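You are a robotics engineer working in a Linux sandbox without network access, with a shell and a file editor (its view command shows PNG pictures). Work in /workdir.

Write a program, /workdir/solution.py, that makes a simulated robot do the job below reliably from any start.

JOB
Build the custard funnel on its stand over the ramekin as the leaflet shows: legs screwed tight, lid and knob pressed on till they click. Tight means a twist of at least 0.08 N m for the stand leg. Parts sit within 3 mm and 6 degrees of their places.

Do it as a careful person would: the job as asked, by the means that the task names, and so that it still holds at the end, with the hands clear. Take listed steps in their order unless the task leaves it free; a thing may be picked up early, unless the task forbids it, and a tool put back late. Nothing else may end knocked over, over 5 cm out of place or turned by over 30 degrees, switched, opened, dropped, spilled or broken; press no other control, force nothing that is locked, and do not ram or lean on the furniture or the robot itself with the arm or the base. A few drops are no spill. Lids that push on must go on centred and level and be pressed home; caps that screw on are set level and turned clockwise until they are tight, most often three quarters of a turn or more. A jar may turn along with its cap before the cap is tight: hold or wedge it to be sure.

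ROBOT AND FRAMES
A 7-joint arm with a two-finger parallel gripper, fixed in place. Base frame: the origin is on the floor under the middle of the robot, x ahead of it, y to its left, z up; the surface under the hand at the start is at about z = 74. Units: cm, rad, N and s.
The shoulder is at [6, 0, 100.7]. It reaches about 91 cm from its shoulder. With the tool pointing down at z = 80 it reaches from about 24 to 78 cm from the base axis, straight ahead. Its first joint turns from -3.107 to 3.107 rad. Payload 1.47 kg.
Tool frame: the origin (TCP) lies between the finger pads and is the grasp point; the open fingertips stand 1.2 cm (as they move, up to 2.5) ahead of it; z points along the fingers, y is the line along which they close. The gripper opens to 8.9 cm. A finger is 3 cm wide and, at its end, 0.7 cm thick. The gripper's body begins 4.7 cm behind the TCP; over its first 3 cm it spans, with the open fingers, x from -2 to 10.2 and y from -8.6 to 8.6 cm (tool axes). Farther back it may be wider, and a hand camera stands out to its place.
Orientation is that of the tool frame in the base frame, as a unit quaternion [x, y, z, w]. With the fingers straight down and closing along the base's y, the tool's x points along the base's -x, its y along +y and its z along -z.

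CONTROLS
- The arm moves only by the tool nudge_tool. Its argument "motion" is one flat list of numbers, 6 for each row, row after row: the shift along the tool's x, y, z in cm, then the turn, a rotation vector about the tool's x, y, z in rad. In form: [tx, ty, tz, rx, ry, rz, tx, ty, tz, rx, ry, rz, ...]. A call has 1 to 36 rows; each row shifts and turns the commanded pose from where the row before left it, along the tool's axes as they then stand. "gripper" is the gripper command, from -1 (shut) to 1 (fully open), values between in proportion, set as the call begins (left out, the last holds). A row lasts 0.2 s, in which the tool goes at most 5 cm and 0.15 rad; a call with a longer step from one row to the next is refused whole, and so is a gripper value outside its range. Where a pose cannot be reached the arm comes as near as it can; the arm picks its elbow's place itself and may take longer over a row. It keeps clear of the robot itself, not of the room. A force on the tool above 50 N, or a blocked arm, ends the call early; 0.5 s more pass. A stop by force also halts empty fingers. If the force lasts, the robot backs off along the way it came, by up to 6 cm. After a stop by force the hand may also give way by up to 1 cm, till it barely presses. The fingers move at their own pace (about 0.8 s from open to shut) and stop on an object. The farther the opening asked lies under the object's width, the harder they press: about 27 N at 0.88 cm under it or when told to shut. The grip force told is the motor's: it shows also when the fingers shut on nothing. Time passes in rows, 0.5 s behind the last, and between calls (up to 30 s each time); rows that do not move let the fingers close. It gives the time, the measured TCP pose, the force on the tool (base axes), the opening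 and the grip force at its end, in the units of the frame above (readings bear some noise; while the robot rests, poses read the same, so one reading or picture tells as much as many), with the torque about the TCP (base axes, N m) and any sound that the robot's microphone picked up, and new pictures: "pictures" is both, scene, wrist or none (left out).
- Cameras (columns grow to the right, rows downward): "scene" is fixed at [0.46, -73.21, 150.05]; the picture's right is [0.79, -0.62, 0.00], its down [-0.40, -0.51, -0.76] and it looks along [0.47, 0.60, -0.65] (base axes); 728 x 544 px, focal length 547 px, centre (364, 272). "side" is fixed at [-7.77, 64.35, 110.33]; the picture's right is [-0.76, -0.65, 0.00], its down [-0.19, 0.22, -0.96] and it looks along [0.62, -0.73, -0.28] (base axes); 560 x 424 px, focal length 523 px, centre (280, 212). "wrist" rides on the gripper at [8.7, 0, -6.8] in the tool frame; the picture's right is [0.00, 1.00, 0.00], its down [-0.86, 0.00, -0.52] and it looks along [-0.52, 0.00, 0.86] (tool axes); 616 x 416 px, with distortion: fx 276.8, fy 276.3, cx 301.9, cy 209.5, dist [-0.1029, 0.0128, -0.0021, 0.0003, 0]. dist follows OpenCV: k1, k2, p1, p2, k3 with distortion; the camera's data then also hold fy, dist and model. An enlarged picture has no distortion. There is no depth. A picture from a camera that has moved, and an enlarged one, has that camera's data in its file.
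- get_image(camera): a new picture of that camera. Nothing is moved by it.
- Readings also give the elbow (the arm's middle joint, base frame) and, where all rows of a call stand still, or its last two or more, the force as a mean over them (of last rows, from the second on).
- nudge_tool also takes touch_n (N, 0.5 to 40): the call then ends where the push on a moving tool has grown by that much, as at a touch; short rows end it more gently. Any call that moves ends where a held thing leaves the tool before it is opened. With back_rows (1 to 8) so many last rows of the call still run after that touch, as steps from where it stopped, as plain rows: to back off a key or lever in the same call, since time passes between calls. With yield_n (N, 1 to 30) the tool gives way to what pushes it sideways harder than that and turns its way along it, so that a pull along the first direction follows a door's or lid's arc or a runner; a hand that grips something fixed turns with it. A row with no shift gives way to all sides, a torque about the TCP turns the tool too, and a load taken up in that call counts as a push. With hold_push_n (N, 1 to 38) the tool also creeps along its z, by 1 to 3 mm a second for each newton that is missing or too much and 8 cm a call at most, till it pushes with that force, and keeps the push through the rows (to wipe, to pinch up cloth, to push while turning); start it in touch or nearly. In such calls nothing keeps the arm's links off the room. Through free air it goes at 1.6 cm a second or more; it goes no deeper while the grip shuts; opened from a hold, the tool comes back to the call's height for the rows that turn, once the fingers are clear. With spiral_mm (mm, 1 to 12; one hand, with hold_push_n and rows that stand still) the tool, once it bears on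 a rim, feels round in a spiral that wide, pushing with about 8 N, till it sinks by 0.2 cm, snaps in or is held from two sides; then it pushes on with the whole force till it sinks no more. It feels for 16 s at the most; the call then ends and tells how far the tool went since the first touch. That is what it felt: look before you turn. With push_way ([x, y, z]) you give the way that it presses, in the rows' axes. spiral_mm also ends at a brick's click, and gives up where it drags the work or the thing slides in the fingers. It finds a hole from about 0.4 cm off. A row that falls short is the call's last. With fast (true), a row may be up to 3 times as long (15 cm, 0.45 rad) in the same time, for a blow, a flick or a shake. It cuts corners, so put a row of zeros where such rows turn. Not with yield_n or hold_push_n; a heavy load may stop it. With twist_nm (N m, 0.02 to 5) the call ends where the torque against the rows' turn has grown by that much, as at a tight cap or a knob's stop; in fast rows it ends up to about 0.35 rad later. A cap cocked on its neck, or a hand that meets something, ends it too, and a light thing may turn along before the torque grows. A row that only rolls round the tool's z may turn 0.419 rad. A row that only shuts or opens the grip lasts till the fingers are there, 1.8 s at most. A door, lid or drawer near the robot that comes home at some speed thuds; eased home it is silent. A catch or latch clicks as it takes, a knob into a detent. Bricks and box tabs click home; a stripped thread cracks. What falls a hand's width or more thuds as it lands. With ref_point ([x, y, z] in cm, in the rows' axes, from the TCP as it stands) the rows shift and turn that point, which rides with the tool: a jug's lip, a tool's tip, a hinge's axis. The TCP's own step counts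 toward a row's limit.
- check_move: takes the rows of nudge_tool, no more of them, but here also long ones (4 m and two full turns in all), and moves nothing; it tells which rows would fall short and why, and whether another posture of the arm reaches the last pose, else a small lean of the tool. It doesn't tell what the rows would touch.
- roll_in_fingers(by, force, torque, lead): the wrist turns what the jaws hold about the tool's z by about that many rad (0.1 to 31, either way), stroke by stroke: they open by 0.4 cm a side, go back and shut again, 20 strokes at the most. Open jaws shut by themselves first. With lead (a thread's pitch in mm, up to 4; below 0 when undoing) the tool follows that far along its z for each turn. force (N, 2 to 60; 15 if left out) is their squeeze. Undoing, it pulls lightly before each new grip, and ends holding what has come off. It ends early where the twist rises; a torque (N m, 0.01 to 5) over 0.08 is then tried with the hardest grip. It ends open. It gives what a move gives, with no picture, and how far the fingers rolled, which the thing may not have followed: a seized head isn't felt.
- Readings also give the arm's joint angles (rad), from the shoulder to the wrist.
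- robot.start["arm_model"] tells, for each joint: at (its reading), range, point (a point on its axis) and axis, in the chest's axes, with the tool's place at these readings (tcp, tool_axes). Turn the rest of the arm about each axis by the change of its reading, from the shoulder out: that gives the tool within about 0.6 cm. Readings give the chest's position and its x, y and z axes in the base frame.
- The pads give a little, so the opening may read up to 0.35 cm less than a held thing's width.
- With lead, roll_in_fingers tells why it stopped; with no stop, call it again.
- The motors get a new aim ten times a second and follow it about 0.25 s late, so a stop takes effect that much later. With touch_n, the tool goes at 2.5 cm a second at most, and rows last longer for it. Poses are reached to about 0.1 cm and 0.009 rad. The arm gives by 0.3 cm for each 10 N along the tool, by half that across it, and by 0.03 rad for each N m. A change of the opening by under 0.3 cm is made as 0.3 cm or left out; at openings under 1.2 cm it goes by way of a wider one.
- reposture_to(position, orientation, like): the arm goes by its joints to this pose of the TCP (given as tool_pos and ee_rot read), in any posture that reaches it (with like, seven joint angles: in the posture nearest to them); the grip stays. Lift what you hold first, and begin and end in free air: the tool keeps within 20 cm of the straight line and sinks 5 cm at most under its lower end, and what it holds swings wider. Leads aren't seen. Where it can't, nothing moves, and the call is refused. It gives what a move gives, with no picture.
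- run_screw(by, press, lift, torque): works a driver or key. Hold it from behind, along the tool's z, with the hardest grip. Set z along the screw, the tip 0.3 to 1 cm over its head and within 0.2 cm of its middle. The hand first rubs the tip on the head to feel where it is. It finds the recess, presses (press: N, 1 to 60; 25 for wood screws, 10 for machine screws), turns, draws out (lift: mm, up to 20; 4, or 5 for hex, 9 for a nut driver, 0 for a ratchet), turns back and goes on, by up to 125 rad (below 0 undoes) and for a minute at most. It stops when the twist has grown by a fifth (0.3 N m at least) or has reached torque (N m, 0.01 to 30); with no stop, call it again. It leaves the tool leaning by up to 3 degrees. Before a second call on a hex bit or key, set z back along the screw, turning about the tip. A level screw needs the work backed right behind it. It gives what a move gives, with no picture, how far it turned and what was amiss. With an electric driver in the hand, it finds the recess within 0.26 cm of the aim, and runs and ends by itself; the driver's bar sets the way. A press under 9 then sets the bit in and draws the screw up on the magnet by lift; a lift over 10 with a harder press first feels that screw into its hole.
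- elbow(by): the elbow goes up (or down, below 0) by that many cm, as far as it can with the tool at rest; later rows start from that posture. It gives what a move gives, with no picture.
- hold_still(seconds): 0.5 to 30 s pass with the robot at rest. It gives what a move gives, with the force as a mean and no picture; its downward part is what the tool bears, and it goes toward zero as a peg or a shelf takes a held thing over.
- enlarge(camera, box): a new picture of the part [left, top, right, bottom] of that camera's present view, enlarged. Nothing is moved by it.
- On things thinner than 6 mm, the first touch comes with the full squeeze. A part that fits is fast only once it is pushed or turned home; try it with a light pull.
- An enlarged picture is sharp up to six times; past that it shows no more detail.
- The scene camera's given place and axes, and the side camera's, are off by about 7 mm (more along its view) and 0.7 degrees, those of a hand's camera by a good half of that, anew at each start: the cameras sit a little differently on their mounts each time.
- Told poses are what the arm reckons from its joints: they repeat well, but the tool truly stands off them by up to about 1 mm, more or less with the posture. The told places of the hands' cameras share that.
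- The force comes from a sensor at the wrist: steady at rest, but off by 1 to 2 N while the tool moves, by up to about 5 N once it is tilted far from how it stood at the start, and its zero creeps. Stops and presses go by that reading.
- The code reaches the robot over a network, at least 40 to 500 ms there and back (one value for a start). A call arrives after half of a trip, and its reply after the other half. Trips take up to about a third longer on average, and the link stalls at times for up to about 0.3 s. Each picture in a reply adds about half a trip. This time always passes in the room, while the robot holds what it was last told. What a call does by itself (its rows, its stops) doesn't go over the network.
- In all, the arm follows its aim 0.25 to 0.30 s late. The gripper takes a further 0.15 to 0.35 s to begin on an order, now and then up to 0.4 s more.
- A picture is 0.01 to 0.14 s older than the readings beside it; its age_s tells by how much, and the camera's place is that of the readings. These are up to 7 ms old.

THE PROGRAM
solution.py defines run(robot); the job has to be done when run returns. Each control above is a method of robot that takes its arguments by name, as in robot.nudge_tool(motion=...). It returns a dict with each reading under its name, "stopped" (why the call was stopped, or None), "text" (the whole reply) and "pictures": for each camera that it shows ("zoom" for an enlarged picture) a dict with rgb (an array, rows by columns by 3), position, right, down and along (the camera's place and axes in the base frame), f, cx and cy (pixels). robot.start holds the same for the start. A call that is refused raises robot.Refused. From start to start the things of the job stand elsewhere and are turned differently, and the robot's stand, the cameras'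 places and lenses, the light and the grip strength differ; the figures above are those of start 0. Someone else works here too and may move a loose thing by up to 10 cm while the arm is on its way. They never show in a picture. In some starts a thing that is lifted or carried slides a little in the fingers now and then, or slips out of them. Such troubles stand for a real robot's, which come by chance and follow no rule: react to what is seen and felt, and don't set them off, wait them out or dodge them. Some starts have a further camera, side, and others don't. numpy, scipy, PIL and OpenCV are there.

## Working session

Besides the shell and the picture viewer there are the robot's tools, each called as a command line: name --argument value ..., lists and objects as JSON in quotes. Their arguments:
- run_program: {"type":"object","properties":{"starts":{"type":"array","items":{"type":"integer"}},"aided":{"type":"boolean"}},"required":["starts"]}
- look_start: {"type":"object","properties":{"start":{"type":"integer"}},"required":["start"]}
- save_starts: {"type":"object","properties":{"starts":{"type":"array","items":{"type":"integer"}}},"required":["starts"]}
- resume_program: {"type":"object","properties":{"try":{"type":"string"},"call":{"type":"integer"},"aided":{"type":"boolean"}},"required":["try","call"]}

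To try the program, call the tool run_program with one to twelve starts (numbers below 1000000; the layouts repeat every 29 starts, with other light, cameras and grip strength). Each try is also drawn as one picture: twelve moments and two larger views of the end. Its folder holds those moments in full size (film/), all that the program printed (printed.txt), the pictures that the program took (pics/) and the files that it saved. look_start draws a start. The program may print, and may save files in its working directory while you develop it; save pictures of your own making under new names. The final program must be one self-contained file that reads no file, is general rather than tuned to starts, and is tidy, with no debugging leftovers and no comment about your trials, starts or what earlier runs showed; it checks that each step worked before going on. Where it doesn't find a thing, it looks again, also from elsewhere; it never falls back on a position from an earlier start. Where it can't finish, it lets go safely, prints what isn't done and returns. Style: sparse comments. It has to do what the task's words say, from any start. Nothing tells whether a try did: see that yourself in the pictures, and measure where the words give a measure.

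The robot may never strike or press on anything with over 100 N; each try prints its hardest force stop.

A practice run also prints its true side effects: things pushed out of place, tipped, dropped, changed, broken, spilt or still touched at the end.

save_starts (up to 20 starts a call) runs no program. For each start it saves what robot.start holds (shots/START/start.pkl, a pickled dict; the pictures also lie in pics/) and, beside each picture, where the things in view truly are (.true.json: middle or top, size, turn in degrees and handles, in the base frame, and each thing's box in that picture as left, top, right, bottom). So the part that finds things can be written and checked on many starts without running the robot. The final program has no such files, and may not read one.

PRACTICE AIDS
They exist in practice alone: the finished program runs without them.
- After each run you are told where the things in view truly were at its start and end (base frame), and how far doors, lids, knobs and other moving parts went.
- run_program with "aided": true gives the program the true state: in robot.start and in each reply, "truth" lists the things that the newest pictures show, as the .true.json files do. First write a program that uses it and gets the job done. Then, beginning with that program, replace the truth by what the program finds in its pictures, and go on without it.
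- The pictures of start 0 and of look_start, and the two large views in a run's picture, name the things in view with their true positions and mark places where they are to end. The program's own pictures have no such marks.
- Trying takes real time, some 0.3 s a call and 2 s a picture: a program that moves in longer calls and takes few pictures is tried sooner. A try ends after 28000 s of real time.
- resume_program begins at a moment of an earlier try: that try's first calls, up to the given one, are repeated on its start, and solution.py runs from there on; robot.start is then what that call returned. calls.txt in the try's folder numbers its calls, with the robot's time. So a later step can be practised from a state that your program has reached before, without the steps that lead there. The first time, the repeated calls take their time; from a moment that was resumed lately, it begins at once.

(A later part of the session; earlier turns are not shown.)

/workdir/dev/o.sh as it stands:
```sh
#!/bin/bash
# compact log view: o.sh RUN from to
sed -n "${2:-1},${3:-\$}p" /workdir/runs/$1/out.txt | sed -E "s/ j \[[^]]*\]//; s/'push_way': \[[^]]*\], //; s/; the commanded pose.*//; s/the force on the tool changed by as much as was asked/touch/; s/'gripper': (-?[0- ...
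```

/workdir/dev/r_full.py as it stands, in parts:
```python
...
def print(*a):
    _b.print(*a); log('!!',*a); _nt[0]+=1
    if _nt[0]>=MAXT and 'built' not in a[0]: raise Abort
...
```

View /workdir/pics/m.png

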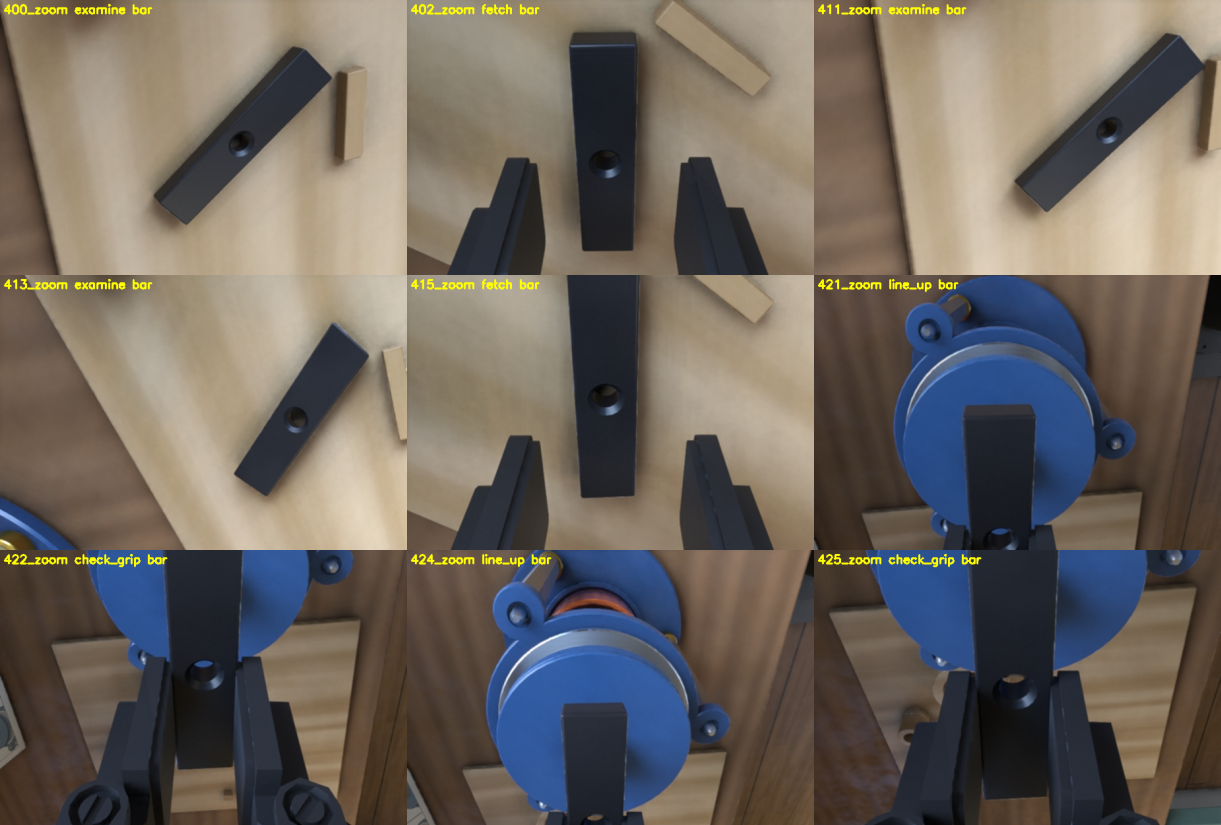

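```bash
cd /workdir && echo 62; n=$(grep -n "== mount ramekin" runs/020_start62/out.txt | cut -d: -f1); sed -n "$n,$((n+16))p" runs/020_start62/out.txt | sed -E 's/ +/ /g' | cut -c1-170; grep -B3 -m1 "blocked" runs/020_start62/out.txt | sed -E 's/ +/ /g'| cut -c1-170; echo 64;  grep -B6 -m1 "missed" runs/020_start64/out.txt | sed -E 's/ +/ /g'| cut -c1-170; echo 65; n=$(grep -n "line_up leg 1 0" runs/020_start65/out.txt | cut -d: -f1); W=170 dev/o.sh 020_start65 $((n-1)) $((n+9)); grep "hold_push" runs/020_start65/out.txt | sed -E "s/'push_way[^]]*\]//; s/ +/ /g" | cut -c1-210 | tail -4
```

```text
62
== mount ramekin call 23
 #24 t64.9 n29 {'gripper': 1.0} [21.74 -9.81 94.21] F [0.3 0.1 0.2] Mz 0.0 w 8.87 j [ 0.04 0.6 1.62 -0.33] ["out of reach, approached as far as the arm can: row 16 (row 1
 #26 t66.1 n11 {'gripper': 1.0} [21.67 -9.69 94.11] F [0.1 0.4 0.5] Mz -0.02 w 8.87 j [ 0.04 0.59 1.64 -0.32] ["out of reach, approached as far as the arm can: row 1 (row
 settle ramekin 0.63 [28.95 -0.19 77.49] by [0.28 0.13 0.19] err [-0.05 -0.09 0.19] tilt 0.3/0
 settle ramekin 0.63 [28.95 -0.2 77.49] by [ 0.03 -0.12 0.19] err [-0.05 -0.1 0.19] tilt 0.2/0
 settle ramekin 0.13 [26.95 -2.3 77.31] by [0.03 0.02 0.01] err [-2.05 -2.2 0.01] tilt 3.7/0
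 settle ramekin 0.63 [28.95 -0.2 77.49] by [-0. -0. 0.] err [-0.05 -0.1 0.19] tilt 0.2/0
 > examine ramekin 0 cpu 0.8
 > choose_hold ramekin cost 0.18 lean 0.00 head -0.45 open 3.0 contact [-0. 0. -0.39] cpu 1.8
 #28 t70.2 n8 {'gripper': -0.3258426966292135} [21.7 -9.61 94.01] F [0.2 0.4 0.7] Mz -0.03 w 3.04 j [ 0.04 0.59 1.64 -0.33] ["out of reach, approached as far as the arm c
 settle ramekin 0.62 [28.95 -0.21 77.49] by [-0. -0.01 0. ] err [-0.05 -0.11 0.19] tilt 0.0/0
 #30 t71.4 n25 {'touch_n': 4} [21.7 -9.61 94.02] F [0.1 0.5 0.8] Mz -0.03 w 3.04 j [ 0.04 0.59 1.64 -0.33] ["out of reach, approached as far as the arm can: row 1 (row 1:
 #31 t72.8 n1 {'gripper': -1.0} [21.7 -9.61 94.02] F [0.3 0.5 0.5] Mz -0.04 w 0.0 j [ 0.04 0.59 1.64 -0.33] ['mean force: [0.18, 0.51, 0.64]']
!! ramekin: the fingers missed it
 #32 t74.3 n1 {'gripper': -0.3258426966292135} [21.7 -9.61 94.02] F [0.1 0.5 0.7] Mz -0.04 w 2.99 j [ 0.04 0.59 1.64 -0.33] ['mean force: [0.2, 0.52, 0.64]']
 #33 t75.4 n9 [21.72 -9.61 94.85] F [0.6 0.7 0.3] Mz -0.06 w 2.99 j [ 0.04 0.59 1.63 -0.33] ["out of reach, approached as far as the arm can: row 2 (row 2: the arm would 
 #34 t77.0 n11 {'gripper': 1.0} [21.72 -9.61 94.84] F [0.5 0.7 0.3] Mz -0.05 w 8.84 j [ 0.04 0.59 1.63 -0.33] ["out of reach, approached as far as the arm can: row 1 (row
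 settle ramekin 0.65 [28.95 -0.2 77.57] by [-0. -0.01 0.01] err [-0.05 -0.1 0.27] tilt 0.2/0
 > examine ramekin 0 cpu 0.6
 > choose_hold ramekin cost 0.18 lean 0.00 head -0.43 open 3.0 contact [-0. 0. -0.39] cpu 1.7
 #48 t94.5 n6 {'gripper': -0.3258426966292135} [22.58 -7.4 97.19] F [0. 0.5 0.6] Mz -0.03 w 8.32 j [ 0.19 0.61 1.68 -0.47] ['stops so far: 1', "stopped in row 1: the arm 
64
 > examine ramekin 0 cpu 0.8
 > choose_hold ramekin cost 0.14 lean 0.00 head 0.03 open 3.0 contact [-0. 0. -0.39] cpu 1.4
 #28 t72.5 n11 {'gripper': -0.3258426966292135} [23.13 -5.05 92.56] F [ 0. 0. -0.3] Mz 0.02 w 3.0 j [-2.89 0.82 1.95 -0.95] ["out of reach, approached as far as the arm c
 settle ramekin 0.64 [27.52 3.78 77.5 ] by [-0.02 -0.03 -0. ] err [-0.08 -0.12 0.2 ] tilt 0.0/0
 #30 t73.4 n27 {'touch_n': 4} [23.13 -5.05 92.56] F [-0.1 -0.1 -0.2] Mz 0.02 w 3.0 j [-2.89 0.82 1.95 -0.95] ["out of reach, approached as far as the arm can: row 1 (row 
 #31 t74.8 n1 {'gripper': -1.0} [23.13 -5.05 92.56] F [ 0. -0.1 -0.2] Mz 0.02 w 0.0 j [-2.89 0.82 1.95 -0.95] ['mean force: [-0.09, -0.02, -0.16]']
!! ramekin: the fingers missed it
65
 > check_grip leg 1 by [0.07 -0.04 -0.04] err [0.1 -0.07 0.08] tilt 0.4/1 cpu 0.2
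 > line_up leg 1 0 [0.09 2.36 0. 4.71] cpu 1.0
 #64 t141.1 n1 [45.9 -6.94 90.49] F [-0.7 -0.3 -1.3] Mz 0.0 w 1.41 
 #65 t145.2 n18 {'touch_n': 3} [45.91 -7.07 88.73] F [-0.2 -0.1 -0.3] Mz 0.01 w 1.41 ["stopped in row 18: touch
 > lower leg 1 cpu 0.0
 #66 t153.5 n34 {'hold_push_n': 4, 'twist_nm': 0.08} [46.03 -7.26 88.78] F [0.1 0. 3.6] Mz -0.01 w 1.41 
 #67 t154.3 n1 [45.99 -7.27 88.84] F [0. -0.3 -1.2] Mz 0.01 w 1.41 
 #68 t158.6 n18 {'touch_n': 4} [45.97 -7.25 89.8] F [-0.1 -0.1 -1.4] Mz 0.01 w 1.41 
!! leg 1: the thread did not take
 #69 t161.0 n9 [45.94 -7.24 98.8] F [-0.1 -0.3 -1.2] Mz 0.01 w 1.41 
 #70 t169.1 n36 [46. -6.97 107.9] F [0. -0.2 -1.4] Mz 0.01 w 1.41 
 #105 t258.3 n26 {, 'hold_push_n': 4, 'twist_nm': 0.08} [46.07 -7.54 89.07] F [-0.2 0. 2.9] Mz 0.01 w 1.41 j [-1.33 -1.1 1.44 3.06] 
 #118 t290.6 n23 {, 'hold_push_n': 4, 'twist_nm': 0.08} [45.91 -7.52 89.09] F [-0.1 -0.6 3.4] Mz 0.02 w 1.41 j [-1.33 -1.09 1.41 3.05] 
 #130 t321.2 n20 {, 'hold_push_n': 4, 'twist_nm': 0.08} [46.07 -7.46 89.09] F [ 0.4 -1. 2.6] Mz 0.04 w 1.41 j [-1.35 -1.02 1.35 3.03] 
 #142 t349.9 n17 {, 'hold_push_n': 4, 'twist_nm': 0.08} [46.13 -7.72 89.17] F [-0.1 -0.3 3.7] Mz 0.02 w 1.41 j [-1.36 -0.9 1.21 2.95] 
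```

```bash
cd /workdir && f(){ n=$(grep -n -m1 "!! $2" runs/020_start$1/out.txt | cut -d: -f1); echo "--- $1 $2"; W=150 dev/o.sh 020_start$1 $((n-$3)) $((n+$4)); }; f 68 ramekin 6 16; f 68 strainer 8 0; f 70 plunger 9 0
```

```text
--- 68 ramekin
 settle ramekin 0.04 [28.82 0.56 76.45] by [-0.1 0.04 0.05] err [-2.38 -2.14 -0.85] tilt 1.0/0
 settle ramekin 0.62 [31.25 2.53 77.42] by [-0. -0. 0.] err [0.05 -0.17 0.12] tilt 0.3/0
 > examine ramekin 0 cpu 0.7
 > choose_hold ramekin cost 0.14 lean 0.00 head -0.12 open 3.0 contact [-0. 0. -0.39] cpu 2.2
 #28 t77.2 n5 {g-0.32} [30.53 -1.42 83.8] F [-0.2 0.1 0.] Mz 0.01 w 3.04 
 settle ramekin 0.04 [31.28 2.54 77.42] by [0.04 0.01 0.] err [-6.22 -1.76 0.12] tilt 0.0/0
!! ramekin: it is no longer where it was
 #30 t79.8 n9 [30.53 -1.42 92.79] F [-0.2 0.3 -0.1] Mz 0.0 w 3.04 
 #31 t81.6 n5 {g1.0} [28.63 -4.64 88.37] F [0.2 0.2 -0.1] Mz 0.0 w 8.89 
 #33 t83.5 n6 {g1.0} [27.24 8.92 88.3] F [-0.1 0. -0.2] Mz -0.01 w 8.89 
 settle ramekin 0.03 [31.18 2.62 77.31] by [-0.06 0.09 -0.1] err [-6.32 -1.68 0.01] tilt 8.5/0
 settle ramekin 0.04 [33.62 3.95 77.17] by [0.12 0.17 -0.13] err [-3.88 -0.35 -0.13] tilt 3.1/0
 settle ramekin 0.05 [33.57 0.47 76.5] by [0.07 -0.07 0.1] err [-3.93 -3.83 -0.8] tilt 4.5/0
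 settle ramekin 0.06 [33.58 0.44 76.54] by [0.01 -0.03 0.04] err [-3.92 -3.86 -0.76] tilt 5.1/0
 > examine ramekin 0 cpu 0.5
 #35 t85.7 n5 [29.73 12.41 97.01] F [-0.1 -0.1 -0.1] Mz 0.0 w 8.89 
 #37 t88.1 n8 [31.66 -7.77 96.81] F [-0.1 0.1 -0.3] Mz 0.0 w 8.89 
 > look_around cpu 0.1
 #39 t91.3 n10 {g1.0} [43.1 -2.05 90.93] F [0. 0. -0.4] Mz -0.01 w 8.89 
 #41 t93.2 n6 {g1.0} [30.16 4.81 88.19] F [-0.1 0.3 -0.2] Mz 0.0 w 8.89 
 settle ramekin 0.59 [37.53 4.15 77.42] by [-0.06 -0.03 0.12] err [0.03 -0.15 0.12] tilt 0.2/0
 settle ramekin 0.58 [37.53 4.15 77.42] by [-0.06 -0.03 0.12] err [0.03 -0.15 0.12] tilt 0.1/0
 settle ramekin 0.03 [35.29 2.1 76.46] by [-0.05 0.17 0.06] err [-2.21 -2.2 -0.84] tilt 2.7/0
--- 68 strainer
 > choose_hold strainer cost 0.72 lean 0.00 head -0.06 open 4.8 contact [-0. 0. 1.4] cpu 1.1
 #298 t649.1 n5 {g0.07} [40.42 -36.36 82.26] F [-0.3 0.2 0.] Mz 0.01 w 4.83 
 settle strainer 0.66 [40.32 -36.23 76.69] by [-0.02 0.05 -0.] err [0.02 -0.03 0.09] tilt 0.0/0
 #300 t652.3 n12 {'touch_n': 4} [40.33 -36.15 79.1] F [-0.4 0. 0.1] Mz 0.01 w 4.83 
 #301 t653.7 n1 {g-1.0} [40.32 -36.14 79.08] F [-0.3 0.1 -0.4] Mz 0.01 w 2.89 ['mean force: [-0.26, 0.05, 0.0]']
 #302 t654.5 n1 [40.29 -36.15 79.38] F [-0.5 -0.1 -0.4] Mz 0.01 w 2.89 
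 #303 t657.3 n15 {'touch_n': 6} [40.29 -36.26 82.44] F [-0.3 -0.4 0.] Mz 0.0 w 0.0 ['stopped in row 12: the held thing left the tool
 #304 t659.0 n1 {g0.07} [40.32 -36.26 82.45] F [-0.1 -0.3 -0.1] Mz 0.0 w 4.79 ['mean force: [-0.26, -0.12, -0.18]']
!! strainer: it did not come up
--- 70 plunger
 > examine plunger 0 cpu 1.8
 > choose_hold plunger cost 0.02 lean 0.00 head -0.15 open 3.0 contact [-0. 0. 1.01] cpu 0.7
 #259 t657.0 n5 {g-0.32} [51.76 -32.66 93.79] F [-0.2 -0.6 0.4] Mz -0.01 w 2.96 
 settle plunger 0.62 [51.76 -32.63 82.42] by [-0. 0. 0.] err [-0.04 -0.13 0.02] tilt 0.0/0
 #261 t661.7 n16 {'touch_n': 4} [51.83 -32.58 89.52] F [-0.3 -0.2 0.3] Mz 0.01 w 2.96 
 #262 t663.4 n1 {g-1.0} [51.81 -32.6 89.56] F [-0.3 -0.4 0.3] Mz -0.01 w 0.6 ['mean force: [-0.33, -0.35, 0.26]']
 #263 t664.5 n1 [51.81 -32.59 89.88] F [-0.6 -0.5 -0.1] Mz 0.0 w 0.6 
 #264 t667.9 n15 {'touch_n': 6} [51.75 -32.68 93.81] F [-0.2 -0.3 0.2] Mz 0.01 w 0.0 ['stopped in row 14: the held thing left the tool
 #265 t669.6 n1 {g-0.32} [51.76 -32.68 93.82] F [-0.3 -0.3 0.3] Mz 0.01 w 2.99 ['mean force: [-0.28, -0.3, 0.25]']
!! plunger: it did not come up
```

```bash
cd /workdir && grep -h "out of reach" runs/019*/out.txt runs/020*/out.txt | sed -E 's/.*out of reach/out of reach/; s/[0-9]+(\.[0-9]+)?/N/g' | cut -c1-330 | sort | uniq -c | sort -rn | head -8; grep -c "out of reach" runs/020*/out.txt | tr '\n' ' '; echo; for s in 62 64 65 63 70 69; do echo "-- $s"; grep -E "^  #" runs/020_start$s/out.txt | head -24 | tail -15 | sed -E "s/\{[^}]*\}//; s/ F .* j / j /; s/ +/ /g; s/\[ /[/g; s/ \]/]/g; s/\[\"out of reach.*/OUT/; s/\['mean.*//; s/\[\"stopped.*//; s/ t[0-9.]+ n[0-9]+//" | tr '\n' ';' | cut -c1-900; echo; done; python3 -c "
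import pickle
d=pickle.load(open('shots/0/start.pkl','rb')); print(d['arm_model'])"
```

```text
     21 out of reach, approached as far as the arm can: row N (row N: the arm would meet the robot's body; short by N cm and N rad)"]
     12 out of reach, approached as far as the arm can: row N (row N: the arm would meet the robot's body; short by N cm and N rad)", 'stops so far: N']
      6 out of reach, approached as far as the arm can: row N (row N: joint N, N at its end (N is at the shoulder); short by N cm and N rad)']
runs/020_start30/out.txt:0 runs/020_start45/out.txt:0 runs/020_start48/out.txt:0 runs/020_start58/out.txt:0 runs/020_start60/out.txt:0 runs/020_start62/out.txt:23 runs/020_start63/out.txt:2 runs/020_start64/out.txt:10 runs/020_start65/out.txt:2 runs/020_start68/out.txt:0 runs/020_start69/out.txt:0 runs/020_start70/out.txt:2 
-- 62
 #20 [41.67 -21.92 102.05] j [1.14 0.69 1.5 1.55] ; #22 [29.58 -13.21 93.92] j [0.86 0.77 1.49 1.43] ; #24 [21.74 -9.81 94.21] j [0.04 0.6 1.62 -0.33] OUT; #26 [21.67 -9.69 94.11] j [0.04 0.59 1.64 -0.32] OUT; #28 [21.7 -9.61 94.01] j [0.04 0.59 1.64 -0.33] OUT; #30 [21.7 -9.61 94.02] j [0.04 0.59 1.64 -0.33] OUT; #31 [21.7 -9.61 94.02] j [0.04 0.59 1.64 -0.33] ; #32 [21.7 -9.61 94.02] j [0.04 0.59 1.64 -0.33] ; #33 [21.72 -9.61 94.85] j [0.04 0.59 1.63 -0.33] OUT; #34 [21.72 -9.61 94.84] j [0.04 0.59 1.63 -0.33] OUT; #36 [21.72 -9.61 94.84] j [0.04 0.59 1.63 -0.33] OUT; #38 [23.61 -7.39 90.75] j [0.45 0.78 1.61 -0.36] OUT; #40 [23.61 -7.4 90.77] j [0.44 0.78 1.61 -0.36] OUT; #41 [23.61 -7.4 90.77] j [0.44 0.78 1.61 -0.36] ; #42 [23.61 -7.4 90.77] j [0.44 0.78 1.61 -0.36] ;

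-- 64
 #20 [49.77 -18.26 101.94] j [-1.87 0.89 1.66 1.46] ; #22 [36.31 -11.58 94.03] j [-2.11 0.93 1.58 1.32] ; #24 [22.56 -7.56 94.35] j [-3.06 0.74 1.83 -0.87] OUT; #26 [22.56 -7.56 94.37] j [-3.06 0.74 1.83 -0.87] OUT; #28 [23.13 -5.05 92.56] j [-2.89 0.82 1.95 -0.95] OUT; #30 [23.13 -5.05 92.56] j [-2.89 0.82 1.95 -0.95] OUT; #31 [23.13 -5.05 92.56] j [-2.89 0.82 1.95 -0.95] ; #32 [23.13 -5.05 92.56] j [-2.89 0.82 1.95 -0.95] ; #33 [23.11 -5.07 101.56] j [-3. 0.73 1.98 -0.96] ; #34 [21.74 -5.26 97.78] j [-3.06 0.72 2.07 -1.24] OUT; #36 [21.75 -5.25 97.8] j [-3.06 0.72 2.07 -1.24] OUT; #38 [23.97 0.58 91.52] j [-2.62 0.92 2.05 -0.93] OUT; #40 [24.03 0.6 91.47] j [-2.62 0.92 2.05 -0.93] OUT; #41 [24.03 0.6 91.47] j [-2.62 0.92 2.05 -0.93] ; #42 [24.03 0.6 91.47] j [-2.62 0.92 2.05 -0.93] ;

-- 65
 #20 [48.23 -11.05 101.95] j [0.27 0.04 1.25 2.1] ; #22 [34.26 -6.4 94.02] j [0.26 0.18 1.1 2.] ; #24 [24.62 -3.84 94.5] j [-0.7 -0.44 1.48 0.51] ['out of reach, approached as far as the arm can: row 17 (row 17: joint 2, 4 at its end (1 is at the shoulder); short by 0.8 cm and 0.122 rad)']; #26 [24.52 -3.75 94.52] j [-0.71 -0.43 1.49 0.5] ['out of reach, approached as far as the arm can: row 1 (row 1: joint 2, 4 at its end (1 is at the shoulder); short by 1.1 cm and 0.052 rad)']; #28 [26.53 12.59 83.95] j [-1.02 -0.92 1.16 1.] ; #30 [26.58 12.67 78.95] j [-1.25 -1.1 0.95 1.05] ; #31 [26.59 12.63 79.15] j [-1.23 -1.09 0.96 1.07] ; #32 [26.57 12.65 79.34] j [-1.23 -1.09 0.97 1.05] ; #33 [26.64 12.65 84.14] j [-1.02 -0.92 1.16 0.99] ; #34 [40.61 -6. 83.81] j [-1.37 -1.19 1.36 0.78] ; #37 [40.4 -6.16 81.7] j [-1.44 -1.25 1.34 0.83] ; #40 [40.37 -6.1 80.72] j [-1.47 -1.28 1.32 0.84] ; #41 [40

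-- 63
 #20 [47.56 -4.28 101.97] j [0.64 0.15 1.25 2.] ; #22 [33. -1.92 93.89] j [0.48 0.36 1.18 1.83] ; #24 [24.95 0.51 94.39] j [-0.68 -0.45 1.49 0.63] ['out of reach, approached as far as the arm can: row 17 (row 17: joint 2, 4 at its end (1 is at the shoulder); short by 0.7 cm and 0.122 rad)']; #26 [24.88 0.58 94.42] j [-0.67 -0.44 1.5 0.62] ['out of reach, approached as far as the arm can: row 1 (row 1: joint 2, 4 at its end (1 is at the shoulder); short by 0.9 cm and 0.052 rad)']; #28 [26.81 10.56 83.87] j [-0.85 -0.76 1.02 0.56] ; #30 [26.81 10.59 79.03] j [-1.01 -0.88 0.76 0.6] ; #31 [26.93 10.67 79.22] j [-1.01 -0.88 0.76 0.59] ; #32 [26.9 10.62 79.35] j [-1. -0.88 0.77 0.6] ; #33 [26.84 10.58 84.1] j [-0.83 -0.75 1.03 0.57] ; #34 [38.42 -8.12 83.93] j [-1.31 -0.96 1.06 0.67] ; #37 [38.44 -8.1 81.74] j [-1.41 -1. 0.98 0.65] ; #40 [38.38 -8.2 80.78] j [-1.46 -1.01 0.96 0.65] ; #41 [38.4

-- 70
 #20 [42.54 -17.5 101.96] j [0.09 0.02 1.24 2.11] ; #22 [29.64 -10.18 93.99] j [0.08 0.06 1.15 2.12] ; #24 [22.98 -6.56 94.48] j [-0.64 -0.36 1.51 0.54] ['out of reach, approached as far as the arm can: row 16 (row 16: joint 2, 4 at its end (1 is at the shoulder); short by 0.4 cm and 0.07 rad)']; #26 [22.89 -6.52 94.51] j [-0.64 -0.36 1.52 0.53] ['out of reach, approached as far as the arm can: row 1 (row 1: joint 2, 4 at its end (1 is at the shoulder); short by 0.9 cm and 0.035 rad)']; #28 [26.67 8.44 83.86] j [-1.02 -0.96 1.26 0.64] ; #30 [26.52 8.58 78.93] j [-1.25 -1.18 1.08 0.69] ; #31 [26.6 8.57 79.07] j [-1.23 -1.18 1.09 0.71] ; #32 [26.6 8.52 79.21] j [-1.23 -1.17 1.09 0.69] ; #33 [26.54 8.62 84.21] j [-1. -0.95 1.27 0.64] ; #34 [37.78 -12.25 83.67] j [-1.36 -1.1 1.22 1.12] ; #37 [37.63 -12.26 81.52] j [-1.43 -1.14 1.18 1.2] ; #40 [37.6 -12.21 80.62] j [-1.47 -1.16 1.18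 1.21] ; #

-- 69
 #20 [49.04 -10.68 101.97] j [0.15 0.02 1.25 2.12] ; #22 [34.99 -6.23 93.98] j [0.14 0.09 1.08 2.09] ; #24 [32.13 3.86 88.31] j [-0.21 -0.15 0.93 -0.14] ; #26 [26.99 16.33 88.23] j [0.07 0.04 0.92 0.21] ; #28 [30.92 15.01 83.81] j [0. 0. 0.7 0.1] ; #30 [30.82 15.1 78.81] j [0.01 0. 0.47 0.11] ; #31 [30.91 15.08 79.01] j [0.02 -0.01 0.48 0.13] ; #32 [30.87 15.13 79.13] j [0.01 0. 0.49 0.11] ; #33 [30.83 15.04 84.08] j [0.01 0.01 0.71 0.09] ; #34 [43.58 -6.44 83.86] j [-0.27 -0.06 0.67 0.47] ; #37 [43.36 -6.52 81.49] j [-0.26 -0.08 0.63 0.53] ; #40 [43.33 -6.57 80.52] j [-0.26 -0.07 0.59 0.53] ; #41 [43.45 -6.48 79.08] j [-0.26 -0.07 0.55 0.55] ; #42 [43.45 -6.48 79.08] j [-0.26 -0.07 0.55 0.55] ; #43 [43.4 -6.53 83.08] j [-0.26 -0.11 0.68 0.56] ;

{'at': [0.53774, 0.01676, 0.05969, 1.86541, -0.00122, 1.25891, -2.54434], 'range': [[-3.05433, 3.05433], [-2.02458, 2.05949], [-3.05433, 3.05433], [-0.05236, 3.15905], [-3.05433, 3.05433], [-1.65806, 3.10669], [-3.05433, 3.05433]], 'point': [[6.0, 0.0, 0.0], [6.0, 0.0, 0.0], [6.42, 0.25, 29.3], [10.76, 3.2, 29.21], [39.68, 22.88, 26.09], [39.68, 22.88, 26.09], [45.96, 27.16, 16.39]], 'axis': [[0.0, 0.0, 1.0], [-0.5122, 0.8589, 0.0], [0.0144, 0.0086, 0.9999], [-0.5626, 0.8267, 0.001], [0.7868, 0.5358, -0.3064], [-0.5629, 0.8265, -0.0001], [0.0005, 0.0001, -1.0]], 'slides': [False, False, False, False, False, False, False], 'tcp': [45.97, 27.17, 1.41], 'tool_axes': [[-1.0, -0.0007, -0.0005], [-0.0007, 1.0, 0.0001], [0.0005, 0.0001, -1.0]]}
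```

```bash
cd /workdir && wc -l src/* && cat src/10_geom.py src/20_solids.py src/25_parts.py
```

```text
  102 src/10_geom.py
  207 src/20_solids.py
  124 src/25_parts.py
  172 src/30_vision.py
   61 src/35_search.py
  131 src/40_arm.py
  189 src/50_bench.py
  117 src/55_find.py
  142 src/58_plan.py
  281 src/60_job.py
 1526 total
"""Builds the custard funnel on its stand, guided by the hand camera and the wrist force."""
from collections import namedtuple
from functools import cached_property
from itertools import product

import cv2
import numpy as np
from scipy.spatial.transform import Rotation

PI = np.pi
EX, EY, UP = np.eye(3)
FLIP = np.diag([1., -1., -1.])
SHOULDER = np.array([6., 0., 100.7])
TABLE, BOARD = 74.0, 74.9


# ---------------------------------------------------------------- geometry

def rot(v):
    return cv2.Rodrigues(np.asarray(v, float))[0]


def rotvec(R):
    return Rotation.from_matrix(R).as_rotvec()


def rz(a):
    return rot([0, 0, a])


def wrap(a, period=2 * PI):
    return (a + period / 2) % period - period / 2


def norm(v):
    return np.linalg.norm(v, axis=-1)


def unit(v):
    return v / (norm(v)[..., None] + 1e-12)


def radial(a):
    return np.stack([np.cos(a), np.sin(a), np.zeros_like(a, float)], -1)


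def bearing(v):
    return np.arctan2(v[1], v[0])


def azimuth(p):
    return bearing(p - SHOULDER)


def at_height(p, z):
    return np.array([p[0], p[1], z], float)


def swing(a, b):
    """The shortest rotation that takes direction a to direction b."""
    axis = np.cross(a, b)
    return rot(unit(axis) * np.arctan2(norm(axis), np.dot(a, b)))


def attitude(heading, lean=0.):
    """Tool axes with the camera's side toward heading and the fingers leaning that way."""
    return rz(heading) @ rot([0, -lean, 0]) @ FLIP


class Pose:
    def __init__(self, p=(0, 0, 0), R=np.eye(3)):
        self.p, self.R = np.array(p, float), R

    def __call__(self, points):
        return np.asarray(points, float) @ self.R.T + self.p

    def __matmul__(self, other):
        return Pose(self(other.p), self.R @ other.R)

    @property
    def inv(self):
        return Pose(-self.p @ self.R, self.R.T)

    @property
    def axis(self):
        return self.R[:, 2]

    @property
    def tilt(self):
        return np.arccos(np.clip(self.R[2, 2], -1, 1))

    @property
    def yaw(self):
        return bearing(self.R[:, 0])

    def shifted(self, d):
        return Pose(self.p + d, self.R)

    def turned(self, R, about):
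        return Pose(about + R @ (self.p - about), R @ self.R)


# ---------------------------------------------------------------- shapes

class Prism:
    """An upright prism on a convex polygon."""

    def __init__(self, corners, z0, z1, colour='steel'):
        self.corners = np.array([[x, y, 0.] for x, y in corners])
        self.z, self.colour = (z0, z1), colour
        self.step = np.roll(self.corners, -1, 0) - self.corners
        self.normal = unit(np.cross(self.step, UP))

    def span(self, P, way, margin=0.):
        """Where the rays P + t * way, t from 0 to 1, enter and leave."""
        normals = np.r_[self.normal, [UP, -UP]]
        limits = np.r_[(self.corners * self.normal).sum(1), self.z[1], -self.z[0]] - margin
        rate = way @ normals.T + 1e-9
        t = (limits - P @ normals.T) / rate
        return np.where(rate < 0, t, 0).max(1).clip(0), np.where(rate > 0, t, 1).min(1).clip(None, 1)

    def hides(self, P, eye):
        enter, leave = self.span(P, eye - P, 0.02)
        return enter < leave

    @staticmethod
    def line(p, d, gap):
        n = max(1, int(norm(d) / gap + 0.5))
        return p + (np.arange(n)[:, None] + 0.5) / n * d

    def edges(self, eye, gap):
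        z0, z1 = self.z
        front = ((eye - self.corners) * self.normal).sum(1) > 0
        for k, (c, d) in enumerate(zip(self.corners, self.step)):
            for p, way, seen in ((c + z0 * UP, d, front[k] or eye[2] < z0), (c + z1 * UP, d, front[k] or eye[2] > z1),
                                 (c + z0 * UP, (z1 - z0) * UP, front[k] or front[k - 1])):
                if seen:
                    P = self.line(p, way, gap)
                    yield P, np.tile(unit(way), (len(P), 1))

    def faces(self, gap):
        z0, z1 = self.z
        for c, d, n in zip(self.corners, self.step, self.normal):
            P = (self.line(c, d, gap)[:, None] + self.line(z0 * UP, (z1 - z0) * UP, gap)).reshape(-1, 3)
            yield P, np.tile(n, (len(P), 1))
        low, high = self.corners.min(0), self.corners.max(0)
        P = (self.line(low, (high - low) * EX, gap)[:, None] + self.line(0, (high - low) * EY, gap)).reshape(-1, 3)
        for z, n in ((z0, -UP), (z1, UP)):
            yield P + z * UP, np.tile(n, (len(P), 1))


def box(x0, x1, y0, y1, z0, z1, colour='steel'):
    return Prism([(x0, y0), (x1, y0), (x1, y1), (x0, y1)], z0, z1, colour)


class Lathe:
    """A solid of revolution. Profile rows are (r, z) or, for a corner that shows no edge, (r, z, 0)."""
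    CELL = 0.02

    def __init__(self, profile, colour='steel', at=(0, 0, 0)):
        self.rz = np.array([q[:2] for q in profile], float)
        self.sharp = [len(q) == 2 for q in profile]
        self.at, self.colour = np.array(at, float), colour
        self.step = np.roll(self.rz, -1, 0) - self.rz
        self.normal = unit(self.step[:, ::-1] * [1, -1])
        (_, z0), (r, z1) = self.rz.min(0), self.rz.max(0)
        self.bounds, self.low = box(-r, r, -r, r, z0, z1), np.array([-0.2, z0 - 0.2])
        cells = np.round((self.rz - self.low) / self.CELL).astype(np.int32)
        cells[self.rz[:, 0] == 0, 0] = 0
        grid = cv2.fillPoly(np.zeros(cells.max(0)[::-1] + 10, np.uint8), [cells], 1)
        self.grid = cv2.erode(grid, np.ones((5, 5))).astype(bool)

    def hides(self, P, eye):
        P, way = P - self.at, eye - P
        enter, leave = self.bounds.span(P, way)
        hit = enter < leave
        if hit.any():
            steps = int(((leave - enter) * norm(way))[hit].max() / 0.1) + 2
            Q = P[hit] + np.linspace(enter[hit], leave[hit], steps)[..., None] * way[hit]
            i = ((np.hypot(Q[..., 0], Q[..., 1]) - self.low[0]) / self.CELL + 0.5).astype(int)
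            j = ((Q[..., 2] - self.low[1]) / self.CELL + 0.5).astype(int)
            hit[hit] = self.grid[j, np.minimum(i, self.grid.shape[1] - 1)].any(0)
        return hit

    @staticmethod
    def circle(r, gap):
        return radial(np.linspace(0, 2 * PI, max(10, int(2 * PI * r / gap)), endpoint=False))

    def edges(self, eye, gap):
        eye = eye - self.at
        for k, (r, z) in enumerate(self.rz):
            (nr, nz), (dr, dz) = self.normal[k], self.step[k]
            if r > 0:
                U = self.circle(r, gap)
                before, after = [n[0] * (U @ eye - r) + n[1] * (eye[2] - z) > 0 for n in self.normal[[k - 1, k]]]
                U = U[before | after if self.sharp[k] else before != after]
                yield r * U + z * UP + self.at, U[:, [1, 0, 2]] * [-1, 1, 0]
            if nr > 0.05:
                c = (r - nz * (eye[2] - z) / nr) / (norm(eye[:2]) + 1e-9)
                n = int(np.hypot(dr, dz) / gap + 0.5)
                if abs(c) < 1 and n:
                    s = (np.arange(n)[:, None] + 0.5) / n
                    for u in radial(bearing(eye) + np.arccos(c) * np.array([-1, 1])):
                        yield (r + s * dr) * u + (z + s * dz) * UP + self.at, np.tile(unit(dr * u + dz * UP), (n, 1))

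    def faces(self, gap):
        for q, d, n in zip(self.rz, self.step, self.normal):
            count = int(norm(d) / gap + 0.7)
            for s in (np.arange(count) + 0.5) / max(count, 1):
                r, z = q + s * d
                if r > 0:
                    U = self.circle(r, gap)
                    yield r * U + z * UP + self.at, n[0] * U + n[1] * UP


def cylinder(r, z0, z1, colour='steel'):
    return Lathe([(0, z0), (r, z0), (r, z1), (0, z1)], colour)


class Coil:
    """A wire helix; it hides nothing."""
    colour = 'steel'

    def __init__(self, radius, wire, height, turns):
        self.radius, self.wire, self.height, self.turns = radius, wire, height, turns

    def hides(self, P, eye):
        return np.zeros(len(P), bool)

    def curve(self, gap):
        s = np.linspace(0, 1, int(2 * PI * self.radius * self.turns / gap))
        a, rise = 2 * PI * self.turns * s, self.height - 2 * self.wire
        P = self.radius * radial(a) + (self.wire + rise * s)[:, None] * UP
        return P, unit(2 * PI * self.turns * self.radius * radial(a + PI / 2) + rise * UP)

    def edges(self, eye, gap):
        P, T = self.curve(2 * gap)
        for side in (-1, 1):
            yield P + side * self.wire * unit(np.cross(T, eye - P)), T

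    def faces(self, gap):
        P, _ = self.curve(gap)
        yield P, unit(P * [1, 1, 0])


class Shape:
    """Solids in one frame; a part's origin lies at the bottom of its axis as it is fitted."""

    def __init__(self, *solids, gap=0.4):
        self.solids, self.gap = solids, gap

    @cached_property
    def clouds(self):
        eyes = np.array([[1e3, 1, 1e3], [-1e3, -1, -1e3]])
        return [np.concatenate([P for eye in eyes for P, _ in s.edges(eye, 1.5 * self.gap)] +
                               [P for P, _ in s.faces(2 * self.gap)]) for s in self.solids]

    @cached_property
    def cloud(self):
        return np.concatenate(self.clouds)

    @cached_property
    def middle(self):
        return UP * (self.cloud[:, 2].min() + self.cloud[:, 2].max()) / 2

    @cached_property
    def size(self):
        return np.ptp(self.cloud, axis=0).max()


class Thing:
    """A shape at a pose."""

    def __init__(self, shape, pose):
        self.shape, self.pose = shape, pose

    @property
    def cloud(self):
        return self.pose(self.shape.cloud)

    @property
    def middle(self):
        return self.pose(self.shape.middle)

    def moved(self, motion):
        return Thing(self.shape, motion @ self.pose)

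    def hides(self, P, eye):
        back = self.pose.inv
        P, eye = back(P), back(eye)
        return np.any([s.hides(P, eye) for s in self.shape.solids], 0)

    def outline(self, eye, gap):
        """Points and tangents of the edges that face that eye."""
        found = [e for s in self.shape.solids for e in s.edges(self.pose.inv(eye), gap)]
        P, T = map(np.concatenate, zip(*found))
        seen = ~self.hides(self.pose(P), eye)
        return self.pose(P[seen]), T[seen] @ self.pose.R.T

    def skin(self, eye, gap):
        """Points and colours of the faces that this eye sees."""
        found = [(P, N, np.full(len(P), COLOURS.index(s.colour))) for s in self.shape.solids for P, N in s.faces(gap)]
        P, N, colour = map(np.concatenate, zip(*found))
        front = (unit(self.pose.inv(eye) - P) * N).sum(1) > 0.25
        P, colour = self.pose(P[front]), colour[front]
        seen = ~self.hides(P, eye)
        return P[seen], colour[seen]


# ---------------------------------------------------------------- the parts

COLOURS = ['steel', 'speck', 'blue', 'orange', 'red', 'brass', 'white', 'black']
THIRDS = 2 * PI / 3 * np.arange(3)
LEG_SPOTS = 6.62 * radial(THIRDS)
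HEXAGON = (0.808 * radial(PI / 6 + PI / 3 * np.arange(6)))[:, :2]

SHAPES = {
    'foot': Shape(
        Lathe([(0, 0), (8, 0), (8, 1.1), (7.9, 1.2, 0), (4.68, 1.2), (4.68, 1.7), (4.37, 1.7), (4.25, 1.6), (4.25, 1.2),
               (0, 1.2)], 'blue'),
        *[Lathe([(0.42, 1.2), (0.95, 1.2), (0.95, 2.2), (0.57, 2.2), (0.42, 2.08)], 'brass', at) for at in LEG_SPOTS]),
    'ramekin': Shape(
        Lathe([(0, 0), (4.07, 0), (4.3, 4.2, 0), (4.4, 4.4, 0), (4.4, 4.68, 0), (4.28, 4.8), (4.13, 4.8, 0), (4.03, 4.7),
               (3.78, 0.5), (0, 0.5)], 'orange')),
    'leg': Shape(
        Lathe([(0, 0), (0.3, 0), (0.4, 0.1, 0), (0.4, 0.8, 0), (0, 0.8)]),
        Prism(HEXAGON, 0.8, 14),
        Lathe([(0, 14), (0.3, 14), (0.3, 15.15, 0), (0.16, 15.4), (0, 15.4)])),
    'ring': Shape(
        Lathe([(4.6, 0), (5.85, 0), (5.85, 0.8), (4.72, 0.8), (4.6, 0.68)], 'blue'),
        *[Lathe([(0.36, 0.1), (0.5, 0), (1.15, 0), (1.15, 0.8), (0.52, 0.8), (0.36, 0.64)], 'blue', at)
          for at in LEG_SPOTS]),
    'funnel': Shape(
        Lathe([(0.3, 0, 0), (0.6, 0), (0.6, 0.8, 0), (4.48, 7.45, 0), (4.48, 9.2), (5.2, 9.2), (5.2, 9.5), (4.48, 9.5),
               (4.48, 11.2), (4.3, 11.2), (4.3, 7.45), (0.3, 1, 0)])),
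    'plunger': Shape(
        Lathe([(0, 0), (0.2, 0), (0.2, 1.2, 0), (0.9, 2.4, 0), (0.9, 2.9, 0), (0.35, 3.6), (0, 3.6)], 'red'),
        Lathe([(0, 3.6), (0.3, 3.6), (0.3, 6.55), (0.7, 6.55), (0.7, 6.9), (0.3, 6.9), (0.3, 14.7, 0), (0.18, 14.9),
               (0, 14.9)])),
    'strainer': Shape(
        Lathe([(1.2, 0), (4.12, 0), (4.12, 0.98), (3.82, 0.98), (3.82, 0.28), (1.5, 0.28), (1.5, 3.52), (1.2, 3.52)],
              'white')),
    'spring': Shape(Coil(0.54, 0.06, 3.2, 8)),
    'collar': Shape(
        Lathe([(0.36, 0), (0.9, 0), (0.9, 0.75, 0), (0.85, 0.8), (0.49, 0.8), (0.36, 0.68)], 'brass')),
    'lid': Shape(
        Lathe([(0.35, 0.7), (4.55, 0.7), (4.55, 0), (4.87, 0), (4.87, 0.95), (1.31, 0.95), (1.31, 2.4), (0.35, 2.4)], 'blue')),
    'bar': Shape(box(-3.8, 3.8, -0.88, 0.88, 0, 1, 'black')),
    'knob': Shape(
        Lathe([(0, 0), (0.88, 0), (0.88, 1.1), (1.33, 1.8, 0), (1.2, 2.62, 0), (0.75, 2.98, 0), (0, 3)], 'red')),
}
SPECK = Shape(cylinder(0.6, 0, 3.2, 'speck'))
LEAFLET = Shape(box(-0.05, 0.05, -21, 21, 0.6, 30.8, 'white'), gap=0.8)
TRAY = Shape(box(-16, 16, -15, 15, 0, BOARD - TABLE))
HOLDERS = {'leg': Shape(cylinder(1.25, 0, 2.9)), 'plunger': Shape(cylinder(1.4, 0, 2.2)),
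           'funnel': Shape(cylinder(3.9, -0.3, 4.4)), 'ring': Shape(cylinder(5.5, -1, -0.2))}
STAND_TRAY = {'leg 1': (11.5, -0.5, 1), 'leg 2': (11.5, 5.5, 1), 'leg 3': (11.5, 11.5, 1), 'ring': (-3.5, 6.5, 1.9),
              'funnel': (4, -8.8, 1.2)}
VALVE_TRAY = {'plunger': (11.5, 11, 1), 'collar': (11.5, -2, 1.7), 'bar': (3, 0, 1.7)}
STEPS = ['ramekin', 'leg 1', 'leg 2', 'leg 3', 'ring', 'funnel', 'plunger', 'strainer', 'spring', 'collar', 'lid', 'bar',
         'knob']

# seat, entry: heights over the foot's underside, when home and when just clear of what it goes onto.
# slack: how far over its seat a light push may end. drop: how far over it the part may be let go.
# period: the turn after which it looks the same (0 if round). lying: its tilt when it has fallen over.
Kind = namedtuple('Kind', 'seat entry slack drop period lying')
KINDS = {'foot': Kind(0, 0, 0, 0, 2 * PI / 3, None),
         'ramekin': Kind(1.2, 2.7, 0.3, 0, 0, None),
         'leg': Kind(1.4, 3.0, 0.76, 0, PI / 3, PI / 2),
         'ring': Kind(15.4, 17.6, 0.4, 0, 2 * PI / 3, None),
         'funnel': Kind(7.0, 10.6, 0.35, 0, 0, 1.0),
         'plunger': Kind(7.2, 10.5, 0.4, 0, 0, 1.62),
         'strainer': Kind(14.2, 22.9, 0.4, 1.0, 0, None),
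         'spring': Kind(14.1, 22.9, 0.4, 6.0, 0, PI / 2),
         'collar': Kind(17.3, 22.9, 0.4, 3.6, 0, None),
         'lid': Kind(17.5, 22.4, 0.55, 0.4, 0, None),
         'bar': Kind(19.9, 22.9, 0.35, 0.4, PI, None),
         'knob': Kind(20.9, 22.9, 0.5, 0.6, 0, 1.35)}

# The pads meet the part at (radius, height) and reach up to depth past there, but not below floor.
Grip = namedtuple('Grip', 'radius height depth floor width opening')
GRIPS = {'ramekin': Grip(3.98, 4.3, 2.9, 1.0, 0.55, 3.0),
         'leg': Grip(0, 12.5, 1.5, 0, 1.4, 3.2),
         'ring': Grip(6.06, 0.4, 0.8, -1, 3.2, 5.2),
         'funnel': Grip(4.26, 10.7, 1.05, 9.63, 0.5, 2.6),
         'plunger': Grip(0, 13.6, 1.5, 0, 0.6, 3.0),
         'strainer': Grip(0, 2.7, 1.1, 1.1, 3.0, 4.8),
         'spring': Grip(0, 2.2, 0.7, -2, 1.2, 3.0),
         'collar': Grip(0, 0.4, 0.55, -2, 1.75, 3.4),
         'lid': Grip(0, 1.8, 0.7, 1.1, 2.6, 4.4),
         'bar': Grip(0, 0.5, 0.42, 0.08, 1.8, 3.6),
         'knob': Grip(0, 1.9, 0.9, -2, 2.6, 4.4)}


def kind_of(name):
    return name.split()[0]


def stance(shape, level, tilt=0., yaw=0.):
    """The pose of a shape that rests on this level with its middle over the origin."""
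    R = rz(yaw) @ rot([0, tilt, 0])
    return Pose(at_height(-R @ shape.middle, level - (shape.cloud @ R[2]).min()), R)


def stances(kind, levels, step, fallen=False):
    shape, period, lying = SHAPES[kind], KINDS[kind].period, KINDS[kind].lying

    def turns(span, lever):
        return np.linspace(0, span, int(span * lever / (1.6 * step)) + 1, endpoint=False)

    found = [stance(shape, level, 0, a) for level in levels for a in turns(period, norm(shape.cloud[:, :2]).max())]
    if fallen and lying:
        span = PI if kind == 'spring' else 2 * PI
        found += [stance(shape, level, lying, a) for level in (TABLE, BOARD) for a in turns(span, shape.size / 2)]
    return found


def fingertip(width):
    """How far the fingertips stand ahead of the TCP."""
    return np.sqrt(5.5 ** 2 - (width / 2 - 0.85) ** 2) - 2.96


def hand_boxes(width):
    """The hand as rows of (x0, x1, y0, y1, z0, z1) in the tool frame; fingers first."""
    y, z = width / 2, fingertip(width)
    finger = [(-1.5, 1.5, y, y + 0.7, z - 5.5, z), (-1.5, 1.5, y, y + 1.25, z - 5.5, z - 1.7),
              (-1.5, 1.5, y + 0.4, y + 2.6, -6, z - 4), (-1.5, 1.5, y + 0.4, y / 2 + 5.5, -9, z - 6)]
    mirrored = [(x0, x1, -y1, -y0, z0, z1) for x0, x1, y0, y1, z0, z1 in finger]
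    body = [(-2, 2, -4, 4, -9, -4.7), (-4.5, 4.5, -5.5, 5.5, -26, -8), (-8, 0, -3, 3, -14, -7.5),
            (5.5, 10.8, -3, 3, -14, -4.9)]
    return np.array(finger + mirrored + body)
```

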